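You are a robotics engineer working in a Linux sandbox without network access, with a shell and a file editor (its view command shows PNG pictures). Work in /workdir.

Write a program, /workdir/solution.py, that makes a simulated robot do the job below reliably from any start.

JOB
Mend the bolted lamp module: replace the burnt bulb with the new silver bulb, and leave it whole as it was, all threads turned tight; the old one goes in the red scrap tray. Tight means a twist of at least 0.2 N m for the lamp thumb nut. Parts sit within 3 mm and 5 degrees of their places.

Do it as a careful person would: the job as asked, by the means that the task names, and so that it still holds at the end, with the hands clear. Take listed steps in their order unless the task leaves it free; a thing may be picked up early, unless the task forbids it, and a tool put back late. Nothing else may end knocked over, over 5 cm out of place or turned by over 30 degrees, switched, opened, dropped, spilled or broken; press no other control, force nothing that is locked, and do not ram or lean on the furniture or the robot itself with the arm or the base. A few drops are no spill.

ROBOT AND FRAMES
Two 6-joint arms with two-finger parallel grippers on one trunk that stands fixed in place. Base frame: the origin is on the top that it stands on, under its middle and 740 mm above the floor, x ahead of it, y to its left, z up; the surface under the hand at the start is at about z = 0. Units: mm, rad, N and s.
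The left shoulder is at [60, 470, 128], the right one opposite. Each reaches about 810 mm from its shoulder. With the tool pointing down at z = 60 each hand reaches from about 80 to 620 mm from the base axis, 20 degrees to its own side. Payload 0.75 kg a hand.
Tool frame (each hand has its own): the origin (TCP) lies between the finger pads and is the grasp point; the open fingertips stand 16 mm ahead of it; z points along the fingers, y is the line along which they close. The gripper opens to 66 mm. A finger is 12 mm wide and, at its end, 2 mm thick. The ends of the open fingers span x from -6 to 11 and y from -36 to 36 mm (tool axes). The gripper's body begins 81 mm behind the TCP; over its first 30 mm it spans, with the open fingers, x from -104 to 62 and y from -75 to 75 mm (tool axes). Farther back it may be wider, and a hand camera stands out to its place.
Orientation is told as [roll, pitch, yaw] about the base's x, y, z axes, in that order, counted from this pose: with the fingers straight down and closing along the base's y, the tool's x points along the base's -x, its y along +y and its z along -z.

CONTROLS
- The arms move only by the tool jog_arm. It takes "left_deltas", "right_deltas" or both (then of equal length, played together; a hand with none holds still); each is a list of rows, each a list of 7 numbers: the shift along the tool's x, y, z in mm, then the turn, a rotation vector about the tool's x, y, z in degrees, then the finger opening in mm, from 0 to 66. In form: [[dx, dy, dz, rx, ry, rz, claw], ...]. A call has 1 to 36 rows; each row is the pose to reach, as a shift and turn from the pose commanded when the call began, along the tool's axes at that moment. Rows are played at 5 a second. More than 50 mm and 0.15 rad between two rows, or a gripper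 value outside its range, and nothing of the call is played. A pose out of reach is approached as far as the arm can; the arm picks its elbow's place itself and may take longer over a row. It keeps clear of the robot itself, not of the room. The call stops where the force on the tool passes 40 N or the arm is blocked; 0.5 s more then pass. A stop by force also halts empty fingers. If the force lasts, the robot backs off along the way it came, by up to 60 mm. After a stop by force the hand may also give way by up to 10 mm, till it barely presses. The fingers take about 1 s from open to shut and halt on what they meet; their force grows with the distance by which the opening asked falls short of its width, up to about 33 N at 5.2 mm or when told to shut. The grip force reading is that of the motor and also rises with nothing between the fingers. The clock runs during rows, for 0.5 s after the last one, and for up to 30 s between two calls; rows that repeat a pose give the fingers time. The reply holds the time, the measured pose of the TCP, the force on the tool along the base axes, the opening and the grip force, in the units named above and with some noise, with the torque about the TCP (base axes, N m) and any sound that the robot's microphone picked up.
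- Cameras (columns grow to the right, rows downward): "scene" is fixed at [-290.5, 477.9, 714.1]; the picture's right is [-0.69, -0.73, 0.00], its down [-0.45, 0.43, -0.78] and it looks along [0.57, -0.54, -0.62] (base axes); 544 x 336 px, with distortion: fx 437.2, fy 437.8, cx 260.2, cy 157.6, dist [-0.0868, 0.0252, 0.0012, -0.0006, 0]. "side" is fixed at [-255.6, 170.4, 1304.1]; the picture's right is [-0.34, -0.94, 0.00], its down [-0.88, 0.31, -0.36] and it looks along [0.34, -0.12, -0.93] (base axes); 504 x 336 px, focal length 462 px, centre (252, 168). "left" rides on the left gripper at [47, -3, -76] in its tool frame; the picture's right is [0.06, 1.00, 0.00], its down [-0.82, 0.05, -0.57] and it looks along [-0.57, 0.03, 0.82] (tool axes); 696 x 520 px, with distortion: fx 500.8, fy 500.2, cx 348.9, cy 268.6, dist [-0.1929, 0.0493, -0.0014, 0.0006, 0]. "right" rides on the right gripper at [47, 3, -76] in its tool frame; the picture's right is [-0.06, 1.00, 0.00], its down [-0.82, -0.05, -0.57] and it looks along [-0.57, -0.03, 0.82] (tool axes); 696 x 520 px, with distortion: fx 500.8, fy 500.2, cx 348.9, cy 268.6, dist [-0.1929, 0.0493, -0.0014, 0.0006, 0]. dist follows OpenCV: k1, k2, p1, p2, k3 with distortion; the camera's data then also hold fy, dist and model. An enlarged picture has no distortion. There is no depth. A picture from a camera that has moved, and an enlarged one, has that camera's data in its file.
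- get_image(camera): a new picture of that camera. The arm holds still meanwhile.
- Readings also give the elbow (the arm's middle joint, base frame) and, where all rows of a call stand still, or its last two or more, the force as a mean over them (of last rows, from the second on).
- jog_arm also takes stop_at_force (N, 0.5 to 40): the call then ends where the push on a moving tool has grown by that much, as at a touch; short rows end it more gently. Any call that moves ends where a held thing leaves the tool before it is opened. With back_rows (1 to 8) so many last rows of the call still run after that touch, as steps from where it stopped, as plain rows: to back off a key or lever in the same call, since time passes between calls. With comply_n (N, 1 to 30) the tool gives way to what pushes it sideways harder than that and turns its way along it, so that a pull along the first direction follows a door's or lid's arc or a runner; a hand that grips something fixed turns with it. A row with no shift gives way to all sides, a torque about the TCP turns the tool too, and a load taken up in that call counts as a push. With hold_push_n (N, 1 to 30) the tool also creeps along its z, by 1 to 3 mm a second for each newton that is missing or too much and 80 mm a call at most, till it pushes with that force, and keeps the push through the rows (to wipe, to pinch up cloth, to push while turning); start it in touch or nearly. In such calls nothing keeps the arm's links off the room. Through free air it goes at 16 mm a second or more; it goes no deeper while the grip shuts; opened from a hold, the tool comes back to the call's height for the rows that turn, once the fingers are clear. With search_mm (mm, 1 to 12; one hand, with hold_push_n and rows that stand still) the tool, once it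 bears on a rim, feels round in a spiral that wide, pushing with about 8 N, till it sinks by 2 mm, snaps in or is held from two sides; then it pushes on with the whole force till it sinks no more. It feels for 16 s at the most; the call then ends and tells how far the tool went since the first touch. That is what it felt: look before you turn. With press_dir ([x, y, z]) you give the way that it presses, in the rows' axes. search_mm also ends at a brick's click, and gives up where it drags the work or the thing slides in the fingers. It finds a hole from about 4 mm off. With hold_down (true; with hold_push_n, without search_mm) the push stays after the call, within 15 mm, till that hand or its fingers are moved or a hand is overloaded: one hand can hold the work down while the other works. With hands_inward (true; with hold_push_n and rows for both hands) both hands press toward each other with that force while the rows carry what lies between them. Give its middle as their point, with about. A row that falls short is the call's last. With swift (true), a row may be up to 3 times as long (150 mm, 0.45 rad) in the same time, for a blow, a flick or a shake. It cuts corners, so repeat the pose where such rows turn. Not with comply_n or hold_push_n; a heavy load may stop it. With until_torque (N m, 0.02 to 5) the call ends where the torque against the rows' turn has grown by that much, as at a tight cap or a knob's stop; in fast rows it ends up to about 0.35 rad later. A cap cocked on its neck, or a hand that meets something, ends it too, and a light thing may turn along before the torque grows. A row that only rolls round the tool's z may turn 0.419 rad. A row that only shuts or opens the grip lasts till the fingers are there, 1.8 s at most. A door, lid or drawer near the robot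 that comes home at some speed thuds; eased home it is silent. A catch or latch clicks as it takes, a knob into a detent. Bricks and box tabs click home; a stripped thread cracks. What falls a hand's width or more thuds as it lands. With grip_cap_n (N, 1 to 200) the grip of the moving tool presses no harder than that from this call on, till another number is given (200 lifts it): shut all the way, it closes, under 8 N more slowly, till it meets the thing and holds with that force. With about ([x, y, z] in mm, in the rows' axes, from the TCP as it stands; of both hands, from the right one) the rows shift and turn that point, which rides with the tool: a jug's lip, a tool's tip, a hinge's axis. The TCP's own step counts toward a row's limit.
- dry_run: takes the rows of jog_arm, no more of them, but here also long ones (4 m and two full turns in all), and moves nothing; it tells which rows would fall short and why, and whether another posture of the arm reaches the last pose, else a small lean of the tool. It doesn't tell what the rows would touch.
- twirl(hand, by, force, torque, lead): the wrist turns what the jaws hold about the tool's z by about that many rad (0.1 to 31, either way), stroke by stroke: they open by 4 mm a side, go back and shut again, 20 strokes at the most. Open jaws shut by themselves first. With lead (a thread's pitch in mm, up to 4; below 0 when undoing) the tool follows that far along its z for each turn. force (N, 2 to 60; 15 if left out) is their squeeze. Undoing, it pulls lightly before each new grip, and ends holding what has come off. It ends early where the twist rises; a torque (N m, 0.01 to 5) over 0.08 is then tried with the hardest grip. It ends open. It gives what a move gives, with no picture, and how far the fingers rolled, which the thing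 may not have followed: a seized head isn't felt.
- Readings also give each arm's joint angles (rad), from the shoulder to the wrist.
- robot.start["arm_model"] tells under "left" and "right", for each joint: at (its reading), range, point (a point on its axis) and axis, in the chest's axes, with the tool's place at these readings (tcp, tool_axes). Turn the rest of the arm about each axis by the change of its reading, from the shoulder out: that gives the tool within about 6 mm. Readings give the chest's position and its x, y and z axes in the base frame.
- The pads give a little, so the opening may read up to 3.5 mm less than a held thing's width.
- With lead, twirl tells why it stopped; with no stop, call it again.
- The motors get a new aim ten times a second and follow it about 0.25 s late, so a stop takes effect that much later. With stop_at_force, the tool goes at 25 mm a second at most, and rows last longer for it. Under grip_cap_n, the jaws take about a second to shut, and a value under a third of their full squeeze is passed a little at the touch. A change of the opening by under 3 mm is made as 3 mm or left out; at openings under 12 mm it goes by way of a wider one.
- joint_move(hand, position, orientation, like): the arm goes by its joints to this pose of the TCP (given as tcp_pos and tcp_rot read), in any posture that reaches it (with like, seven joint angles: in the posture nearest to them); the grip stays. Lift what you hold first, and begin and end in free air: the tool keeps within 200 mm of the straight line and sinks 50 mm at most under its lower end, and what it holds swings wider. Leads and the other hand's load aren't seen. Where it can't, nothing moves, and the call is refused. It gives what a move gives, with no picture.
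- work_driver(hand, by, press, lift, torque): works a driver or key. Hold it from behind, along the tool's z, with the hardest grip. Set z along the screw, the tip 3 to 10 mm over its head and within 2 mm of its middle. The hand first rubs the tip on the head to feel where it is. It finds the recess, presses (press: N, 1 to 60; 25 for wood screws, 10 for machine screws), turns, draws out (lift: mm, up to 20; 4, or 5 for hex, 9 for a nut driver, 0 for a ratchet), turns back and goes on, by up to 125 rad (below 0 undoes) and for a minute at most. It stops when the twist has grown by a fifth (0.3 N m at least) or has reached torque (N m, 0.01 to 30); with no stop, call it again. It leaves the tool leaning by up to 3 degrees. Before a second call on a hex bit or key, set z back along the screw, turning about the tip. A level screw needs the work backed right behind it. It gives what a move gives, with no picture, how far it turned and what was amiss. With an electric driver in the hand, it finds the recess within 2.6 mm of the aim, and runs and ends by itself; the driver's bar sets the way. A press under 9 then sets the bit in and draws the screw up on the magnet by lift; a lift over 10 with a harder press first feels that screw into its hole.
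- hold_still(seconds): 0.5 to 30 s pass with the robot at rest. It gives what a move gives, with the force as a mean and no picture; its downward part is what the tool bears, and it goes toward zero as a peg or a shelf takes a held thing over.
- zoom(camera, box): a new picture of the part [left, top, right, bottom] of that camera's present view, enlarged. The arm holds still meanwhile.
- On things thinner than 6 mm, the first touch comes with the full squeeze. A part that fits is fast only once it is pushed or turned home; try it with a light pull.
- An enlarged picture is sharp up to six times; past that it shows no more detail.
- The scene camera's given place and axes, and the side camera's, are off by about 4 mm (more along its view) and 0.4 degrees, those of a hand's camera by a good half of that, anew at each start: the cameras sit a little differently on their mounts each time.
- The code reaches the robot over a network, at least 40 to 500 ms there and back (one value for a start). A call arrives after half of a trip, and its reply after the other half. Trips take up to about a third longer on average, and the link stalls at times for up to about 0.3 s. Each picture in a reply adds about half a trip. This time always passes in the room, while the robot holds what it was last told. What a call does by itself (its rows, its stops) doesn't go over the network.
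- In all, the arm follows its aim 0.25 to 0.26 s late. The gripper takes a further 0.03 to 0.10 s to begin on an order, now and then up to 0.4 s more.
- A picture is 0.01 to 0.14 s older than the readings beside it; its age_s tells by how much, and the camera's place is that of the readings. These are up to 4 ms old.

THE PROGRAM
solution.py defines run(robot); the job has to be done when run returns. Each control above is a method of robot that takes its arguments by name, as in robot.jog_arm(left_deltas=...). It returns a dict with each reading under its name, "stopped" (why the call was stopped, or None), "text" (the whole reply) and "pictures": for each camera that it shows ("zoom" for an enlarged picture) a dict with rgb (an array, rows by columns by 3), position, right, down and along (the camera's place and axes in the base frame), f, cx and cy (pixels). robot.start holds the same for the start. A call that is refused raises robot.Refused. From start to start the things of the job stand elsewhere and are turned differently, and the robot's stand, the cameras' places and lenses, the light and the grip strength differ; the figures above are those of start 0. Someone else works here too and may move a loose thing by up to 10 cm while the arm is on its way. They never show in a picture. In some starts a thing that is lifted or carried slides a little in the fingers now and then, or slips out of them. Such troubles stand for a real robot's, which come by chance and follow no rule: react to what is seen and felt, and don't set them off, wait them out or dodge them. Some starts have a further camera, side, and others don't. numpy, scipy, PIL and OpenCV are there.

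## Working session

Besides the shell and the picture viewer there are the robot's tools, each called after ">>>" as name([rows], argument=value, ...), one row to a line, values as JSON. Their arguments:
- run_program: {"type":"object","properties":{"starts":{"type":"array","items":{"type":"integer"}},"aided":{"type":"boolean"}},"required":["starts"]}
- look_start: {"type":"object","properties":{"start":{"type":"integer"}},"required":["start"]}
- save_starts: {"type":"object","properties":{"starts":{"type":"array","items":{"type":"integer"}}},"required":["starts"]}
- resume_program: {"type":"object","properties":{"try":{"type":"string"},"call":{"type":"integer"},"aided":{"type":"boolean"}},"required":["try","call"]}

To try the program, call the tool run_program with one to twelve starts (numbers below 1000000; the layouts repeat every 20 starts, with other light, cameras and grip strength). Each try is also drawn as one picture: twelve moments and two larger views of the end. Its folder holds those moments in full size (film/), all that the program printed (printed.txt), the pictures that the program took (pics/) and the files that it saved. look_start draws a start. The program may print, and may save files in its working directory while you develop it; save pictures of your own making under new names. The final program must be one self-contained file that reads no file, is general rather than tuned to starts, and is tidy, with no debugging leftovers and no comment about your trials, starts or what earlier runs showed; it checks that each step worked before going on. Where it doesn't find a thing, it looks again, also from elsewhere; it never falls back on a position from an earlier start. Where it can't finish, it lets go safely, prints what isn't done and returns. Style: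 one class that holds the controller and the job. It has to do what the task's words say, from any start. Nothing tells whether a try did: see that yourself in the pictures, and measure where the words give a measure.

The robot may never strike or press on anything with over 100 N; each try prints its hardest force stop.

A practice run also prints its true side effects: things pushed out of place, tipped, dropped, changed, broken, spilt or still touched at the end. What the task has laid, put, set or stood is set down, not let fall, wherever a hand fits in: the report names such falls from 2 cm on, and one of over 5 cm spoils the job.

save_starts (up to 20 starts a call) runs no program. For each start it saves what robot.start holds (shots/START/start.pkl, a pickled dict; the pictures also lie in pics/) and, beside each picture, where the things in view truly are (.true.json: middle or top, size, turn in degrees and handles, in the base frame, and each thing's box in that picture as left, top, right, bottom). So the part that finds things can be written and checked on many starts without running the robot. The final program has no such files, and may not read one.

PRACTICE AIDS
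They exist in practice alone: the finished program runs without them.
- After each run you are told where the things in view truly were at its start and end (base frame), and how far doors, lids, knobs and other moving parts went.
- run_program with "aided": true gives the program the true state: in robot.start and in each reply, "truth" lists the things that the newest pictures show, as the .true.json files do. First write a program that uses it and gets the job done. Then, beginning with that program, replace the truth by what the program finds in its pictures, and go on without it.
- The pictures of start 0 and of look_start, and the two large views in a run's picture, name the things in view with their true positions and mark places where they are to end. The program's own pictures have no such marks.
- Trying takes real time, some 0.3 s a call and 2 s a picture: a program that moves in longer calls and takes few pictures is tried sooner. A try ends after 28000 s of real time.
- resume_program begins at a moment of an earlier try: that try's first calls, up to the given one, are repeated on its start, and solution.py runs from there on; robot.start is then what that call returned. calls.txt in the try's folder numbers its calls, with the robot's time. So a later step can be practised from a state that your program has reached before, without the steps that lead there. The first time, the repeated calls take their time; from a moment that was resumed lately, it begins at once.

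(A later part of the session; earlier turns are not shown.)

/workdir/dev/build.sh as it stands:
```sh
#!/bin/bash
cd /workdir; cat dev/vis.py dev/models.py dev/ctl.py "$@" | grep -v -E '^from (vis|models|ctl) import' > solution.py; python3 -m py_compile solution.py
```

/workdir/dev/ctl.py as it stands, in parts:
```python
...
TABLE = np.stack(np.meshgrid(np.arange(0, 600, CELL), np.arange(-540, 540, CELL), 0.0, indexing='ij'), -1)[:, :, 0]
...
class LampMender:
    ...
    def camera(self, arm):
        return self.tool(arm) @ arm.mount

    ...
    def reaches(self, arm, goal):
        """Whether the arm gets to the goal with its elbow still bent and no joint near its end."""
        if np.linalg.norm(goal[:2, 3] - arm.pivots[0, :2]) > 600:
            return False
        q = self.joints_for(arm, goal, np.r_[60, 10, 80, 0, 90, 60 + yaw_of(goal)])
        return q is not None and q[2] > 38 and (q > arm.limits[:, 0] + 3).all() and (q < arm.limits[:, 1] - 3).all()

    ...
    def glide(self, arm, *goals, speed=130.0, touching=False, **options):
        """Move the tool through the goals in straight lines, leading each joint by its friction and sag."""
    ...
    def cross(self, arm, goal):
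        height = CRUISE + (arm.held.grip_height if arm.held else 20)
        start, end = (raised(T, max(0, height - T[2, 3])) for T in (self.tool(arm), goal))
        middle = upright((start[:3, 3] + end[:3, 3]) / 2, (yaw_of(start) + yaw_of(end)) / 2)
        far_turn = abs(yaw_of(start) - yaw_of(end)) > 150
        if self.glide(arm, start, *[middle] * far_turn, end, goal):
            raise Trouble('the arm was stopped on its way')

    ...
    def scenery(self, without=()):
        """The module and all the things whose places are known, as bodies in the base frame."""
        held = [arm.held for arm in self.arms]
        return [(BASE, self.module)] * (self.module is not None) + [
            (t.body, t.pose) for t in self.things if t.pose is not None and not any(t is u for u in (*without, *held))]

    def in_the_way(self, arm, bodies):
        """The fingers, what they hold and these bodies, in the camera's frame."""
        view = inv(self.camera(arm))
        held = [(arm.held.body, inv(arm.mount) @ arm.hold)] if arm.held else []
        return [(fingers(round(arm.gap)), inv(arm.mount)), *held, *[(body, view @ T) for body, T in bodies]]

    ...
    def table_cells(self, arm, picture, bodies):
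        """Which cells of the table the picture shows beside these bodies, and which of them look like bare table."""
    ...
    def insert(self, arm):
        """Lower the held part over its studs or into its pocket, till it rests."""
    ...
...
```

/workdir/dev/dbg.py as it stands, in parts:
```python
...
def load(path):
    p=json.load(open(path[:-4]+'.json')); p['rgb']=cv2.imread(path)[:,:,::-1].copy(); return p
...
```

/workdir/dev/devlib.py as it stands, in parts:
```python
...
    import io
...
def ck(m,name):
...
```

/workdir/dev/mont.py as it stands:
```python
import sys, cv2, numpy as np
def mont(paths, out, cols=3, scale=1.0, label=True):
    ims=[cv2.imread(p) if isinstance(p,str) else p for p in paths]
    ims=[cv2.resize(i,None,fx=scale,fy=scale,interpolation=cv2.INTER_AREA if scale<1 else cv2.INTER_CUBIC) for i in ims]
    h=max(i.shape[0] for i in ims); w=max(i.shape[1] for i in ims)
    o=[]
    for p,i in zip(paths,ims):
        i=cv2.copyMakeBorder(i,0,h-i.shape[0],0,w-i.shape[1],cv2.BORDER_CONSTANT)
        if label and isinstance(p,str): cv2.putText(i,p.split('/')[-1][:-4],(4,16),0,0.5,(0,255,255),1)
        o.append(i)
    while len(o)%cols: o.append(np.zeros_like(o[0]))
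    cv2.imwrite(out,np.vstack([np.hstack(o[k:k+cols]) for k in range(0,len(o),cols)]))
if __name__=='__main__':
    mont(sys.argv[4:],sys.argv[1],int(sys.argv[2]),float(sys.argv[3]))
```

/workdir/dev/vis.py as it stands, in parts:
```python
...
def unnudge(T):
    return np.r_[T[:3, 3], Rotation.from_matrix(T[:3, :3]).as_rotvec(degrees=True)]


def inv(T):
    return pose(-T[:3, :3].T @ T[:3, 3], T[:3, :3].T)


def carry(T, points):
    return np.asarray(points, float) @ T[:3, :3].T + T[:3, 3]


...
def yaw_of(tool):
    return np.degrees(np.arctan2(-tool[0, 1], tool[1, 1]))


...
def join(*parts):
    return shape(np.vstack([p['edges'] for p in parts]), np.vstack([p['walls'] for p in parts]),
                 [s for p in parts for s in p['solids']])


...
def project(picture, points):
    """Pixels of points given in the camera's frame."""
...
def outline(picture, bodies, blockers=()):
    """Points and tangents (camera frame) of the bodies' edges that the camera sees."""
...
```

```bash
            if arm.gap < nut.width - 6:
                raise Astray(nut)
            nut.pose = raised(nut.pose, (high - low) / 360 * (nut.pose[2, 3] < 74))
            hold = inv(self.tool(arm)) @ nut.pose
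            if nut.pose[2, 3] > 72 and self.comes_up(arm):
                arm.held, arm.hold = nut, shifted(hold, (0, -hold[1, 3], 0))
                return
            self.roll(arm, (0, nut.opening, 1), (high - low, nut.opening, 23))
        raise Trouble('a thumb nut does not come off')

    # ------------------------------------------------------------ the job

    def prepare(self):
        first = self.find_module()
        for part in (self.new_bulb, self.tray):
            part.score = 0.0
        for arm in sorted(self.arms, key=lambda arm: arm is not first):
            self.take_bearings(arm)
            self.survey(arm, [self.tray, self.new_bulb])
        self.mark_obstacles()

    def put_aside(self, part):
        arm = self.arms_for(part, part.pose)[0]
        place = self.free_place(part, [arm])
        self.pick(arm, part)
        self.set_down(arm, place)

    def fetch(self, part, place):
        """Pick the part up with an arm that reaches the place, passing it on by way of the table if need be."""
        if not self.arms_for(part, part.pose, place):
            arm = self.arms_for(part, part.pose)[0]
            relay = self.free_place(part, self.arms)
            self.pick(arm, part)
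            self.set_down(arm, relay)
        arm = self.arms_for(part, part.pose, place)[0]
        self.pick(arm, part)
        return arm

    def scrap(self, part):
        arm = self.fetch(part, raised(self.tray.pose, 4))
        self.set_down(arm, raised(self.tray.pose, 4))

    def install(self, part):
        arm = self.fetch(part, self.module @ part.seat)
        self.insert(arm)
        if part.body is NUT:
            return arm
        self.release(arm)
        if not self.locate(arm, self.look(arm), part, 4):
            raise Astray(part)
EOF
cat > dev/devlib.py <<'EOF'
import pickle, time as _time
np.set_printoptions(precision=2, suppress=True, linewidth=200)
M=LampMender
LOG=[]
def wrap(name,after=None,before=None):
    f=getattr(M,name)
    def g(self,*a,**k):
        s=before(self,*a,**k) if before else None
        r=f(self,*a,**k)
        if after: after(self,r,s,*a,**k)
        return r
    setattr(M,name,g)
def true_of(m,part):
    key={'thumb nut':'thumb nut','new bulb':'new silver','scrap tray':'scrap tray'}.get(part.name,part.name)
    ts=[t for t in getattr(m,'truth',[]) if key in t['name'] and 'centre' in t]
    if not ts: return ''
    P=part.pose if all(a.held is not part for a in m.arms) else [m.tool(a)@a.hold for a in m.arms if a.held is part][0]
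    c=carry(P,(0,0,(part.height-2*(part.body is BULB))/2)); t=min(ts,key=lambda t:np.linalg.norm(t['centre']-c))
    return f"mine {c.round(1)} yaw {yaw_of(P):.0f} lean {lean_of(P):.1f} true {t['centre']} {t['yaw']} {t['tilt']}"
def _call(m,r,s,name,**k):
    m.ncalls=getattr(m,'ncalls',0)+1
    if name=='get_image':
        m.truth=r.get('truth',[]); m.npic=getattr(m,'npic',-1)+1
        arm=[a for a in m.arms if a.side==k['camera']]
        if arm:
            a=arm[0]; p=r['pictures'][k['camera']]
            LOG.append(dict(call=m.ncalls,pic={q:v for q,v in p.items() if q in('f','fy','cx','cy','dist')},jpg=cv2.imencode('.png',p['rgb'])[1],side=a.side,state=state(m),truth=m.truth))
    if r.get('stopped'): print(f'   !! call {m.ncalls} stopped:',r['stopped'])
    for l in r.get('text','').split('\n'):
        if 'sound' in l or 'microphone' in l or 'heard' in l: print(f'   !! call {m.ncalls}',l)
BODIES=dict(NUT=NUT,SHIELD=SHIELD,SLEEVE=SLEEVE,CLAMP=CLAMP,BULB=BULB,TRAY=TRAY,BASE=BASE,ROBOT=ROBOT)
class P(pickle.Pickler):
    def persistent_id(self,o):
        for k,v in BODIES.items():
            if o is v: return k
class U(pickle.Unpickler):
    def persistent_load(self,k): return BODIES[k]
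def state(m):
    import io
    st={k:v for k,v in m.__dict__.items() if k!='robot'}; st['reading']={k:v for k,v in m.reading.items() if k not in('pictures',)}
    b=io.BytesIO(); P(b).dump(st); return b.getvalue()
def revive(b,robot=None):
    import io
    m=M.__new__(M); m.__dict__.update(U(io.BytesIO(b)).load()); m.robot=robot; return m
def ck(m,name):
    open(f'ck_{m.ncalls}.pkl','wb').write(state(m)); print('== checkpoint',name,'call',m.ncalls,'t',m.reading['time'])
def resume(robot,run,call): return revive(open(f'/workdir/runs/{run}/ck_{call}.pkl','rb').read(),robot)
def save_log(): pickle.dump(LOG,open('log.pkl','wb'))
wrap('call',_call)
LAST=[]
_search=search
def search(*a,**k):
    r=_search(*a,**k); LAST.append(r); del LAST[:-4]; return r
fm=lambda r: f'{r.score:.2f}/{r.count}'
wrap('see_module',lambda m,r,s,arm,p: print(f'  [{len(LOG)-1}] module {fm(LAST[-1])}',difference(s,m.tool(arm)) if r else 'no'),lambda m,arm,p:m.tool(arm))
wrap('see_hold',lambda m,r,s,arm,p: print(f'  [{len(LOG)-1}] hold {fm(LAST[-2])} wide {fm(LAST[-1])}',difference(s,arm.hold),true_of(m,arm.held)),lambda m,arm,p:arm.hold)
wrap('locate',lambda m,r,s,arm,p,part,*a,**k: print(f'  [{len(LOG)-1}] locate {part.name} {r} {fm(LAST[-1])}',difference(s,part.pose),true_of(m,part)),lambda m,arm,p,part,*a,**k:part.pose)
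wrap('spot',lambda m,r,s,arm,p,bodies,reach,*a: print(f'  [{len(LOG)-1}] spot r{reach} {r[0]:.2f}',None if r[1] is None else unnudge(r[1]),f'{_time.process_time()-s:.1f}s'),lambda *a:_time.process_time())
wrap('settle',lambda m,r,s,arm,goal,*a: print(f'  settle {m.ncalls-s}',difference(m.tool(arm),goal)) if a and a[0]<1 else None,lambda m,*a:m.ncalls)
wrap('glide',lambda m,r,s,arm,*g,**k: print('  touch',difference(m.tool(arm),g[-1]),m.reading[arm.side+'_contact_force']) if k.get('touching') else None)
for _n in ('put_aside','scrap','install'):
    wrap(_n,None,lambda m,part,_n=_n: ck(m,_n+' '+part.name))
wrap('pick',None,lambda m,arm,part: print(' pick',arm.side,part.name,part.pose[:3,3]))
wrap('set_down',None,lambda m,arm,place: print(' set_down',place[:3,3]))
wrap('insert',None,lambda m,arm: ck(m,'insert'))
EOF
cat > dev/e11.py <<'EOF'
def run(robot):
    m=LampMender(robot)
    try:
        m.prepare()
        print('module',unnudge(m.module))
        for p in (m.new_bulb,m.tray): print(p.name,p.pose is not None and unnudge(p.pose),p.score)
        for a in m.arms: print(a.error)
        ck(m,'prepared')
    finally: save_log()
EOF
dev/build.sh dev/devlib.py dev/e11.py; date
```

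```text
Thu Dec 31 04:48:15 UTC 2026
```

>>> run_program(starts=[0,3,13,18], aided=true)

```text
start 0: the program crashed; ended at 0 s after 0 calls; force stops 0; side effects: none; picture: runs/013_start0/film.png
truly, at the start (base frame, mm): new silver bulb middle [193.0, 210.0, 28.0], turned -50.0 degrees; bulb clamp middle [250.0, 50.0, 39.0], turned -90.0 degrees; heat shield middle [250.0, 50.0, 72.0], turned -90.0 degrees; spacer sleeve middle [250.0, 92.0, 49.0], turned -90.0 degrees; spacer sleeve middle [250.0, 8.0, 49.0], turned -90.0 degrees; lamp thumb nut middle [250.0, 92.0, 79.0], turned -90.0 degrees; lamp thumb nut middle [250.0, 8.0, 79.0], turned -90.0 degrees; burnt bulb middle [250.0, 50.0, 52.0], turned -90.0 degrees; red scrap tray top [270.0, -240.0, 4.0], turned -90.0 degrees; lamp module leaflet middle [522.0, 135.0, 133.0], turned -89.0 degrees; red scrap tray middle [270.0, -240.0, 18.0], turned -90.0 degrees
truly, at the end (base frame, mm): new silver bulb middle [193.0, 210.0, 28.0], turned -50.0 degrees; bulb clamp middle [250.0, 50.0, 39.0], turned -90.0 degrees; heat shield middle [250.0, 50.0, 72.0], turned -90.0 degrees; spacer sleeve middle [250.0, 92.0, 49.0], turned -90.0 degrees; spacer sleeve middle [250.0, 8.0, 49.0], turned -90.0 degrees; lamp thumb nut middle [250.0, 92.0, 79.0], turned -90.0 degrees; lamp thumb nut middle [250.0, 8.0, 79.0], turned -90.0 degrees; burnt bulb middle [250.0, 50.0, 52.0], turned -90.0 degrees; red scrap tray top [270.0, -240.0, 4.0], turned -90.0 degrees; lamp module leaflet middle [522.0, 135.0, 133.0], turned -89.0 degrees; red scrap tray middle [270.0, -240.0, 18.0], turned -90.0 degrees
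Traceback (most recent call last):
  File "solution.py", line 1083, in run
    m.prepare()
    ~~~~~~~~~^^
  File "solution.py", line 978, in prepare
    first = self.find_module()
  File "solution.py", line 738, in find_module
    self.travel(arm, view)
    ~~~~~~~~~~~^^^^^^^^^^^
  File "solution.py", line 605, in travel
    self.rest(other)
    ~~~~~~~~~^^^^^^^
  File "solution.py", line 619, in rest
    self.cross(arm, upright((230, 380 * arm.sign, 250)))
    ~~~~~~~~~~^^^^^^^^^^^^^^^^^^^^^^^^^^^^^^^^^^^^^^^^^^
  File "solution.py", line 614, in cross
    if self.glide(arm, start, *[middle] * far_turn, end, goal):
                               ~~~~~~~~~^~~~~~~~~~
TypeError: can't multiply sequence by non-int of type 'numpy.bool'

start 3: the program crashed; ended at 0 s after 0 calls; force stops 0; side effects: none; picture: runs/013_start3/film.png
truly, at the start (base frame, mm): new silver bulb middle [128.0, 69.0, 28.0], turned -150.0 degrees; bulb clamp middle [250.0, -50.0, 39.0], turned -90.0 degrees; heat shield middle [250.0, -50.0, 72.0], turned -90.0 degrees; spacer sleeve middle [250.0, -92.0, 49.0], turned -90.0 degrees; lamp thumb nut middle [250.0, -8.0, 79.0], turned -90.0 degrees; lamp thumb nut middle [250.0, -92.0, 79.0], turned -90.0 degrees; burnt bulb middle [250.0, -50.0, 52.0], turned -90.0 degrees; red scrap tray top [270.0, -340.0, 4.0], turned -90.0 degrees; lamp module leaflet middle [508.0, -76.0, 133.0], turned -106.0 degrees; red scrap tray middle [270.0, -340.0, 18.0], turned -90.0 degrees
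truly, at the end (base frame, mm): new silver bulb middle [128.0, 69.0, 28.0], turned -150.0 degrees; bulb clamp middle [250.0, -50.0, 39.0], turned -90.0 degrees; heat shield middle [250.0, -50.0, 72.0], turned -90.0 degrees; spacer sleeve middle [250.0, -92.0, 49.0], turned -90.0 degrees; lamp thumb nut middle [250.0, -8.0, 79.0], turned -90.0 degrees; lamp thumb nut middle [250.0, -92.0, 79.0], turned -90.0 degrees; burnt bulb middle [250.0, -50.0, 52.0], turned -90.0 degrees; red scrap tray top [270.0, -340.0, 4.0], turned -90.0 degrees; lamp module leaflet middle [508.0, -76.0, 133.0], turned -106.0 degrees; red scrap tray middle [270.0, -340.0, 18.0], turned -90.0 degrees
Traceback (most recent call last):
  File "solution.py", line 1083, in run
    m.prepare()
    ~~~~~~~~~^^
  File "solution.py", line 978, in prepare
    first = self.find_module()
  File "solution.py", line 738, in find_module
    self.travel(arm, view)
    ~~~~~~~~~~~^^^^^^^^^^^
  File "solution.py", line 605, in travel
    self.rest(other)
    ~~~~~~~~~^^^^^^^
  File "solution.py", line 619, in rest
    self.cross(arm, upright((230, 380 * arm.sign, 250)))
    ~~~~~~~~~~^^^^^^^^^^^^^^^^^^^^^^^^^^^^^^^^^^^^^^^^^^
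  File "solution.py", line 614, in cross
    if self.glide(arm, start, *[middle] * far_turn, end, goal):
                               ~~~~~~~~~^~~~~~~~~~
TypeError: can't multiply sequence by non-int of type 'numpy.bool'

start 13: the program crashed; ended at 0 s after 0 calls; force stops 0; side effects: none; picture: runs/013_start13/film.png
truly, at the start (base frame, mm): new silver bulb middle [191.0, 192.0, 28.0], turned -39.0 degrees; bulb clamp middle [100.0, 50.0, 39.0], turned -90.0 degrees; heat shield middle [100.0, 50.0, 72.0], turned -90.0 degrees; spacer sleeve middle [100.0, 92.0, 49.0], turned -90.0 degrees; lamp thumb nut middle [100.0, 92.0, 79.0], turned -90.0 degrees; lamp thumb nut middle [100.0, 8.0, 79.0], turned -90.0 degrees; burnt bulb middle [100.0, 50.0, 52.0], turned -90.0 degrees; red scrap tray top [120.0, -240.0, 4.0], turned -90.0 degrees; lamp module leaflet middle [381.0, -83.0, 133.0], turned -80.0 degrees; red scrap tray middle [120.0, -240.0, 18.0], turned -90.0 degrees
truly, at the end (base frame, mm): new silver bulb middle [191.0, 192.0, 28.0], turned -39.0 degrees; bulb clamp middle [100.0, 50.0, 39.0], turned -90.0 degrees; heat shield middle [100.0, 50.0, 72.0], turned -90.0 degrees; spacer sleeve middle [100.0, 92.0, 49.0], turned -90.0 degrees; lamp thumb nut middle [100.0, 92.0, 79.0], turned -90.0 degrees; lamp thumb nut middle [100.0, 8.0, 79.0], turned -90.0 degrees; burnt bulb middle [100.0, 50.0, 52.0], turned -90.0 degrees; red scrap tray top [120.0, -240.0, 4.0], turned -90.0 degrees; lamp module leaflet middle [381.0, -83.0, 133.0], turned -80.0 degrees; red scrap tray middle [120.0, -240.0, 18.0], turned -90.0 degrees
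Traceback (most recent call last):
  File "solution.py", line 1083, in run
    m.prepare()
    ~~~~~~~~~^^
  File "solution.py", line 978, in prepare
    first = self.find_module()
  File "solution.py", line 738, in find_module
    self.travel(arm, view)
    ~~~~~~~~~~~^^^^^^^^^^^
  File "solution.py", line 605, in travel
    self.rest(other)
    ~~~~~~~~~^^^^^^^
  File "solution.py", line 619, in rest
    self.cross(arm, upright((230, 380 * arm.sign, 250)))
    ~~~~~~~~~~^^^^^^^^^^^^^^^^^^^^^^^^^^^^^^^^^^^^^^^^^^
  File "solution.py", line 614, in cross
    if self.glide(arm, start, *[middle] * far_turn, end, goal):
                               ~~~~~~~~~^~~~~~~~~~
TypeError: can't multiply sequence by non-int of type 'numpy.bool'

start 18: the program crashed; ended at 0 s after 0 calls; force stops 0; side effects: none; picture: runs/013_start18/film.png
truly, at the start (base frame, mm): new silver bulb middle [231.0, 305.0, 28.0], turned -62.0 degrees; bulb clamp middle [250.0, 150.0, 39.0], turned -90.0 degrees; heat shield middle [250.0, 150.0, 72.0], turned -90.0 degrees; spacer sleeve middle [250.0, 192.0, 49.0], turned -90.0 degrees; lamp thumb nut middle [250.0, 192.0, 79.0], turned -90.0 degrees; lamp thumb nut middle [250.0, 108.0, 79.0], turned -90.0 degrees; burnt bulb middle [250.0, 150.0, 52.0], turned -90.0 degrees; red scrap tray top [270.0, -140.0, 4.0], turned -90.0 degrees; lamp module leaflet middle [537.0, 169.0, 133.0], turned -88.0 degrees; red scrap tray middle [270.0, -140.0, 18.0], turned -90.0 degrees
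truly, at the end (base frame, mm): new silver bulb middle [231.0, 305.0, 28.0], turned -62.0 degrees; bulb clamp middle [250.0, 150.0, 39.0], turned -90.0 degrees; heat shield middle [250.0, 150.0, 72.0], turned -90.0 degrees; spacer sleeve middle [250.0, 192.0, 49.0], turned -90.0 degrees; lamp thumb nut middle [250.0, 192.0, 79.0], turned -90.0 degrees; lamp thumb nut middle [250.0, 108.0, 79.0], turned -90.0 degrees; burnt bulb middle [250.0, 150.0, 52.0], turned -90.0 degrees; red scrap tray top [270.0, -140.0, 4.0], turned -90.0 degrees; lamp module leaflet middle [537.0, 169.0, 133.0], turned -88.0 degrees; red scrap tray middle [270.0, -140.0, 18.0], turned -90.0 degrees
Traceback (most recent call last):
  File "solution.py", line 1083, in run
    m.prepare()
    ~~~~~~~~~^^
  File "solution.py", line 978, in prepare
    first = self.find_module()
  File "solution.py", line 738, in find_module
    self.travel(arm, view)
    ~~~~~~~~~~~^^^^^^^^^^^
  File "solution.py", line 605, in travel
    self.rest(other)
    ~~~~~~~~~^^^^^^^
  File "solution.py", line 619, in rest
    self.cross(arm, upright((230, 380 * arm.sign, 250)))
    ~~~~~~~~~~^^^^^^^^^^^^^^^^^^^^^^^^^^^^^^^^^^^^^^^^^^
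  File "solution.py", line 614, in cross
    if self.glide(arm, start, *[middle] * far_turn, end, goal):
                               ~~~~~~~~~^~~~~~~~~~
TypeError: can't multiply sequence by non-int of type 'numpy.bool'
```

```bash
cd /workdir; for d in runs/013*; do echo $d; cat $d/printed.txt | cut -c1-200; done
```

```text
runs/013_start0
Traceback (most recent call last):
  File "solution.py", line 1083, in run
    m.prepare()
    ~~~~~~~~~^^
  File "solution.py", line 978, in prepare
    first = self.find_module()
  File "solution.py", line 738, in find_module
    self.travel(arm, view)
    ~~~~~~~~~~~^^^^^^^^^^^
  File "solution.py", line 605, in travel
    self.rest(other)
    ~~~~~~~~~^^^^^^^
  File "solution.py", line 619, in rest
    self.cross(arm, upright((230, 380 * arm.sign, 250)))
    ~~~~~~~~~~^^^^^^^^^^^^^^^^^^^^^^^^^^^^^^^^^^^^^^^^^^
  File "solution.py", line 614, in cross
    if self.glide(arm, start, *[middle] * far_turn, end, goal):
                               ~~~~~~~~~^~~~~~~~~~
TypeError: can't multiply sequence by non-int of type 'numpy.bool'
runs/013_start13
Traceback (most recent call last):
  File "solution.py", line 1083, in run
    m.prepare()
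    ~~~~~~~~~^^
  File "solution.py", line 978, in prepare
    first = self.find_module()
  File "solution.py", line 738, in find_module
    self.travel(arm, view)
    ~~~~~~~~~~~^^^^^^^^^^^
  File "solution.py", line 605, in travel
    self.rest(other)
    ~~~~~~~~~^^^^^^^
  File "solution.py", line 619, in rest
    self.cross(arm, upright((230, 380 * arm.sign, 250)))
    ~~~~~~~~~~^^^^^^^^^^^^^^^^^^^^^^^^^^^^^^^^^^^^^^^^^^
  File "solution.py", line 614, in cross
    if self.glide(arm, start, *[middle] * far_turn, end, goal):
                               ~~~~~~~~~^~~~~~~~~~
TypeError: can't multiply sequence by non-int of type 'numpy.bool'
runs/013_start18
Traceback (most recent call last):
  File "solution.py", line 1083, in run
    m.prepare()
    ~~~~~~~~~^^
  File "solution.py", line 978, in prepare
    first = self.find_module()
  File "solution.py", line 738, in find_module
    self.travel(arm, view)
    ~~~~~~~~~~~^^^^^^^^^^^
  File "solution.py", line 605, in travel
    self.rest(other)
    ~~~~~~~~~^^^^^^^
  File "solution.py", line 619, in rest
    self.cross(arm, upright((230, 380 * arm.sign, 250)))
    ~~~~~~~~~~^^^^^^^^^^^^^^^^^^^^^^^^^^^^^^^^^^^^^^^^^^
  File "solution.py", line 614, in cross
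    if self.glide(arm, start, *[middle] * far_turn, end, goal):
                               ~~~~~~~~~^~~~~~~~~~
TypeError: can't multiply sequence by non-int of type 'numpy.bool'
runs/013_start3
Traceback (most recent call last):
  File "solution.py", line 1083, in run
    m.prepare()
    ~~~~~~~~~^^
  File "solution.py", line 978, in prepare
    first = self.find_module()
  File "solution.py", line 738, in find_module
    self.travel(arm, view)
    ~~~~~~~~~~~^^^^^^^^^^^
  File "solution.py", line 605, in travel
    self.rest(other)
    ~~~~~~~~~^^^^^^^
  File "solution.py", line 619, in rest
    self.cross(arm, upright((230, 380 * arm.sign, 250)))
    ~~~~~~~~~~^^^^^^^^^^^^^^^^^^^^^^^^^^^^^^^^^^^^^^^^^^
  File "solution.py", line 614, in cross
    if self.glide(arm, start, *[middle] * far_turn, end, goal):
                               ~~~~~~~~~^~~~~~~~~~
TypeError: can't multiply sequence by non-int of type 'numpy.bool'
```

```bash
cd /workdir && python3 - <<'EOF'
s=open('dev/ctl.py').read()
s=s.replace("""        far_turn = abs(yaw_of(start) - yaw_of(end)) > 150
        if self.glide(arm, start, *[middle] * far_turn, end, goal):""","""        across = [middle, end] if abs(yaw_of(start) - yaw_of(end)) > 150 else [end]
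        if self.glide(arm, start, *across, goal):""")
s=s.replace("60 + yaw_of(goal)]","60 + arm.sign * yaw_of(goal)]")
open('dev/ctl.py','w').write(s)
s=open('dev/devlib.py').read()
s=s.replace("M=LampMender\n","M=LampMender\nimport builtins,traceback\n_OUT=[]\ndef print(*a,**k):\n    if not _OUT: _OUT.append(open('out.txt','w'))\n    builtins.print(*a,file=_OUT[0],flush=True)\n")
s+='''def guarded(f):
    def run(robot):
        try: f(robot)
        except Exception as e:
            print(traceback.format_exc()); builtins.print('EXC',type(e).__name__,str(e)[:100] if not isinstance(e,Astray) else e.args[0].name)
        finally: save_log()
    return run
'''
open('dev/devlib.py','w').write(s)
EOF
cat > dev/e11.py <<'EOF'
@guarded
def run(robot):
    m=LampMender(robot)
    m.prepare()
    print('module',unnudge(m.module))
    for p in (m.new_bulb,m.tray): print(p.name,p.pose is not None and unnudge(p.pose),p.score)
    for a in m.arms: print(a.error)
    ck(m,'prepared')
EOF
dev/build.sh dev/devlib.py dev/e11.py
```

```text
(no output)
```

>>> run_program(starts=[0], aided=true)

```text
start 0: the program ran to its end; ended at 64 s after 26 calls; force stops 0; side effects: none; picture: runs/014_start0/film.png
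truly, at the start (base frame, mm): new silver bulb middle [193.0, 210.0, 28.0], turned -50.0 degrees; bulb clamp middle [250.0, 50.0, 39.0], turned -90.0 degrees; heat shield middle [250.0, 50.0, 72.0], turned -90.0 degrees; spacer sleeve middle [250.0, 92.0, 49.0], turned -90.0 degrees; spacer sleeve middle [250.0, 8.0, 49.0], turned -90.0 degrees; lamp thumb nut middle [250.0, 92.0, 79.0], turned -90.0 degrees; lamp thumb nut middle [250.0, 8.0, 79.0], turned -90.0 degrees; burnt bulb middle [250.0, 50.0, 52.0], turned -90.0 degrees; red scrap tray top [270.0, -240.0, 4.0], turned -90.0 degrees; lamp module leaflet middle [522.0, 135.0, 133.0], turned -89.0 degrees; red scrap tray middle [270.0, -240.0, 18.0], turned -90.0 degrees
truly, at the end (base frame, mm): new silver bulb middle [193.0, 210.0, 28.0], turned -50.0 degrees; bulb clamp middle [250.0, 50.0, 39.0], turned -90.0 degrees; heat shield middle [250.0, 50.0, 72.0], turned -90.0 degrees; spacer sleeve middle [250.0, 92.0, 49.0], turned -90.0 degrees; lamp thumb nut middle [250.0, 92.0, 79.0], turned -90.0 degrees; lamp thumb nut middle [250.0, 8.0, 79.0], turned -90.0 degrees; burnt bulb middle [250.0, 50.0, 52.0], turned -90.0 degrees; red scrap tray top [270.0, -240.0, 4.0], turned -90.0 degrees; red scrap tray middle [270.0, -240.0, 18.0], turned -90.0 degrees; lamp module leaflet middle [522.0, 135.0, 133.0], turned -89.0 degrees
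```

```bash
cd /workdir; for d in runs/014*; do echo $d; cat $d/out.txt | cut -c1-200; done
```

```text
runs/014_start0
  [0] spot r90 0.76 [ 252.64   58.32   -1.36    2.16    3.11 -176.19] 9.2s
  [1] module 0.76/1369 [ 0.13 10.23  3.34 -1.9   1.39  0.24]
  [2] module 0.62/494 [-0.62 -0.25  0.13  0.49  0.53  0.06]
  [3] module 0.58/320 [ 2.28  0.18  0.31  0.36 -0.3  -0.17]
  [4] module 0.57/408 [-0.57 -0.36 -0.54 -0.23  0.13  0.06]
  [4] spot r92 0.41 [458.95 216.44   5.23  -0.49  -0.66   4.41] 1.0s
  [4] spot r35 0.84 [185.01 214.04  -0.37  -0.07   0.11 -46.41] 1.1s
  [5] module 0.63/73 no
  [5] spot r92 0.40 [456.41 297.3    3.6    0.03  -0.26   4.86] 1.1s
  [5] spot r35 0.72 [187.77 213.77   0.86  -0.68  -0.1   43.83] 1.0s
  [6] module 0.64/1806 [ 3.58 12.88 -0.04  2.27  0.88  5.16]
  [7] module 0.62/423 [-0.01  0.27  0.77 -0.36 -0.05  0.08]
  [8] module 0.61/452 [-1.31 -0.2  -0.29 -0.14  0.19  0.03]
  [9] module 0.63/348 [ 0.16 -0.89 -0.08 -0.48 -0.32  0.08]
  [9] spot r92 0.36 [477.85  15.58   2.84  -0.48  -1.31   4.28] 1.0s
  [9] spot r35 0.67 [185.08 215.83  -1.56   0.2    0.08  43.77] 0.8s
  [10] module 0.54/69 no
  [10] spot r92 0.50 [ 288.35 -228.87    2.27   -0.54    2.47    3.61] 1.0s
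  [10] spot r35 0.44 [458.84 -29.45   0.36   0.07  -0.19   6.29] 0.9s
  [11] module 0.00/0 no
  [11] spot r92 0.56 [ 285.8  -228.69    2.26    0.96    2.25    3.91] 4.9s
  [11] spot r35 0.17 [ 150.77 -422.35   -0.21    0.41    1.02   47.98] 0.3s
module [ 252.64   58.32   -0.     -0.     -0.   -176.2 ]
new bulb [185.01 214.04  -0.     0.     0.   -46.41] 0.8413949881006619
scrap tray [ 285.8  -228.69    0.      0.      0.      3.89] 0.557511308735584
[ -3.54  -0.68   0.63   1.78   0.2   -3.33 -15.98  -1.26  -0.41   0.    -0.01  -0.01  -0.01   0.01   0.  ]
[ 2.25  0.08 -0.17  1.6  -1.38 -2.69 23.32 -0.74 -0.32  0.01 -0.01  0.   -0.01 -0.01  0.  ]
== checkpoint prepared call 26 t 63.6
```

```bash
cd /workdir && cat > dev/off.py <<'EOF'
# offline access to a run's log with the present code
import sys,os,pickle; sys.path.insert(0,'/workdir/dev')
src=''.join(l for f in('vis','models','ctl','devlib') for l in open(f'/workdir/dev/{f}.py') if not l.startswith(('from vis','from models','from ctl')))
exec(compile(src,'sol','exec'),globals())
_OUT.append(sys.stdout)
from mont import mont
def logof(run): return pickle.load(open(f'/workdir/runs/{run}/log.pkl','rb'))
def entry(e):
    m=revive(e['state']); p=dict(e['pic']); p['rgb']=cv2.imdecode(e['jpg'],1); m.truth=e['truth']
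    return m,[a for a in m.arms if a.side==e['side']][0],p
def overlay(p,bodies,blockers=(),s=1,im=None,col=(0,0,255)):
    if im is None: im=cv2.resize(p['rgb'][:,:,::-1],None,fx=s,fy=s,interpolation=cv2.INTER_CUBIC)
    if bodies:
      for u,v in project(p,outline(p,bodies,blockers)[0]): cv2.circle(im,(int(round(((u+.5)*s-.5)*8)),int(round(((v+.5)*s-.5)*8))),6,col,-1,cv2.LINE_AA,3)
    return im
def belief(m,arm,p,s=1):
    b=m.in_the_way(arm,m.scenery()); return overlay(p,b[1:],b[:1],s)
EOF
cat > dev/t1.py <<'EOF'
from off import *
L=logof(sys.argv[1]); ims=[]
for i in map(int,sys.argv[2:]):
    m,a,p=entry(L[min(i+1,len(L)-1)]); m0,a0,p=entry(L[i]); a0.error=[x for x in m.arms if x.side==a0.side][0].error
    for t,u in zip(m0.things,m.things): t.pose=u.pose
    im=belief(m0,a0,p)
    seen,bare=m0.table_cells(a0,p,[])
    px=project(p,carry(inv(m0.camera(a0)),TABLE[seen&~bare]))
    for u,v in px: cv2.circle(im,(int(u),int(v)),1,(0,255,255),-1)
    ims.append(im)
mont(ims,'/workdir/view/m.png',3,1)
EOF
cd dev && python3 t1.py 014_start0 3 4 5 9 10 11
```

```text
(no output)
```

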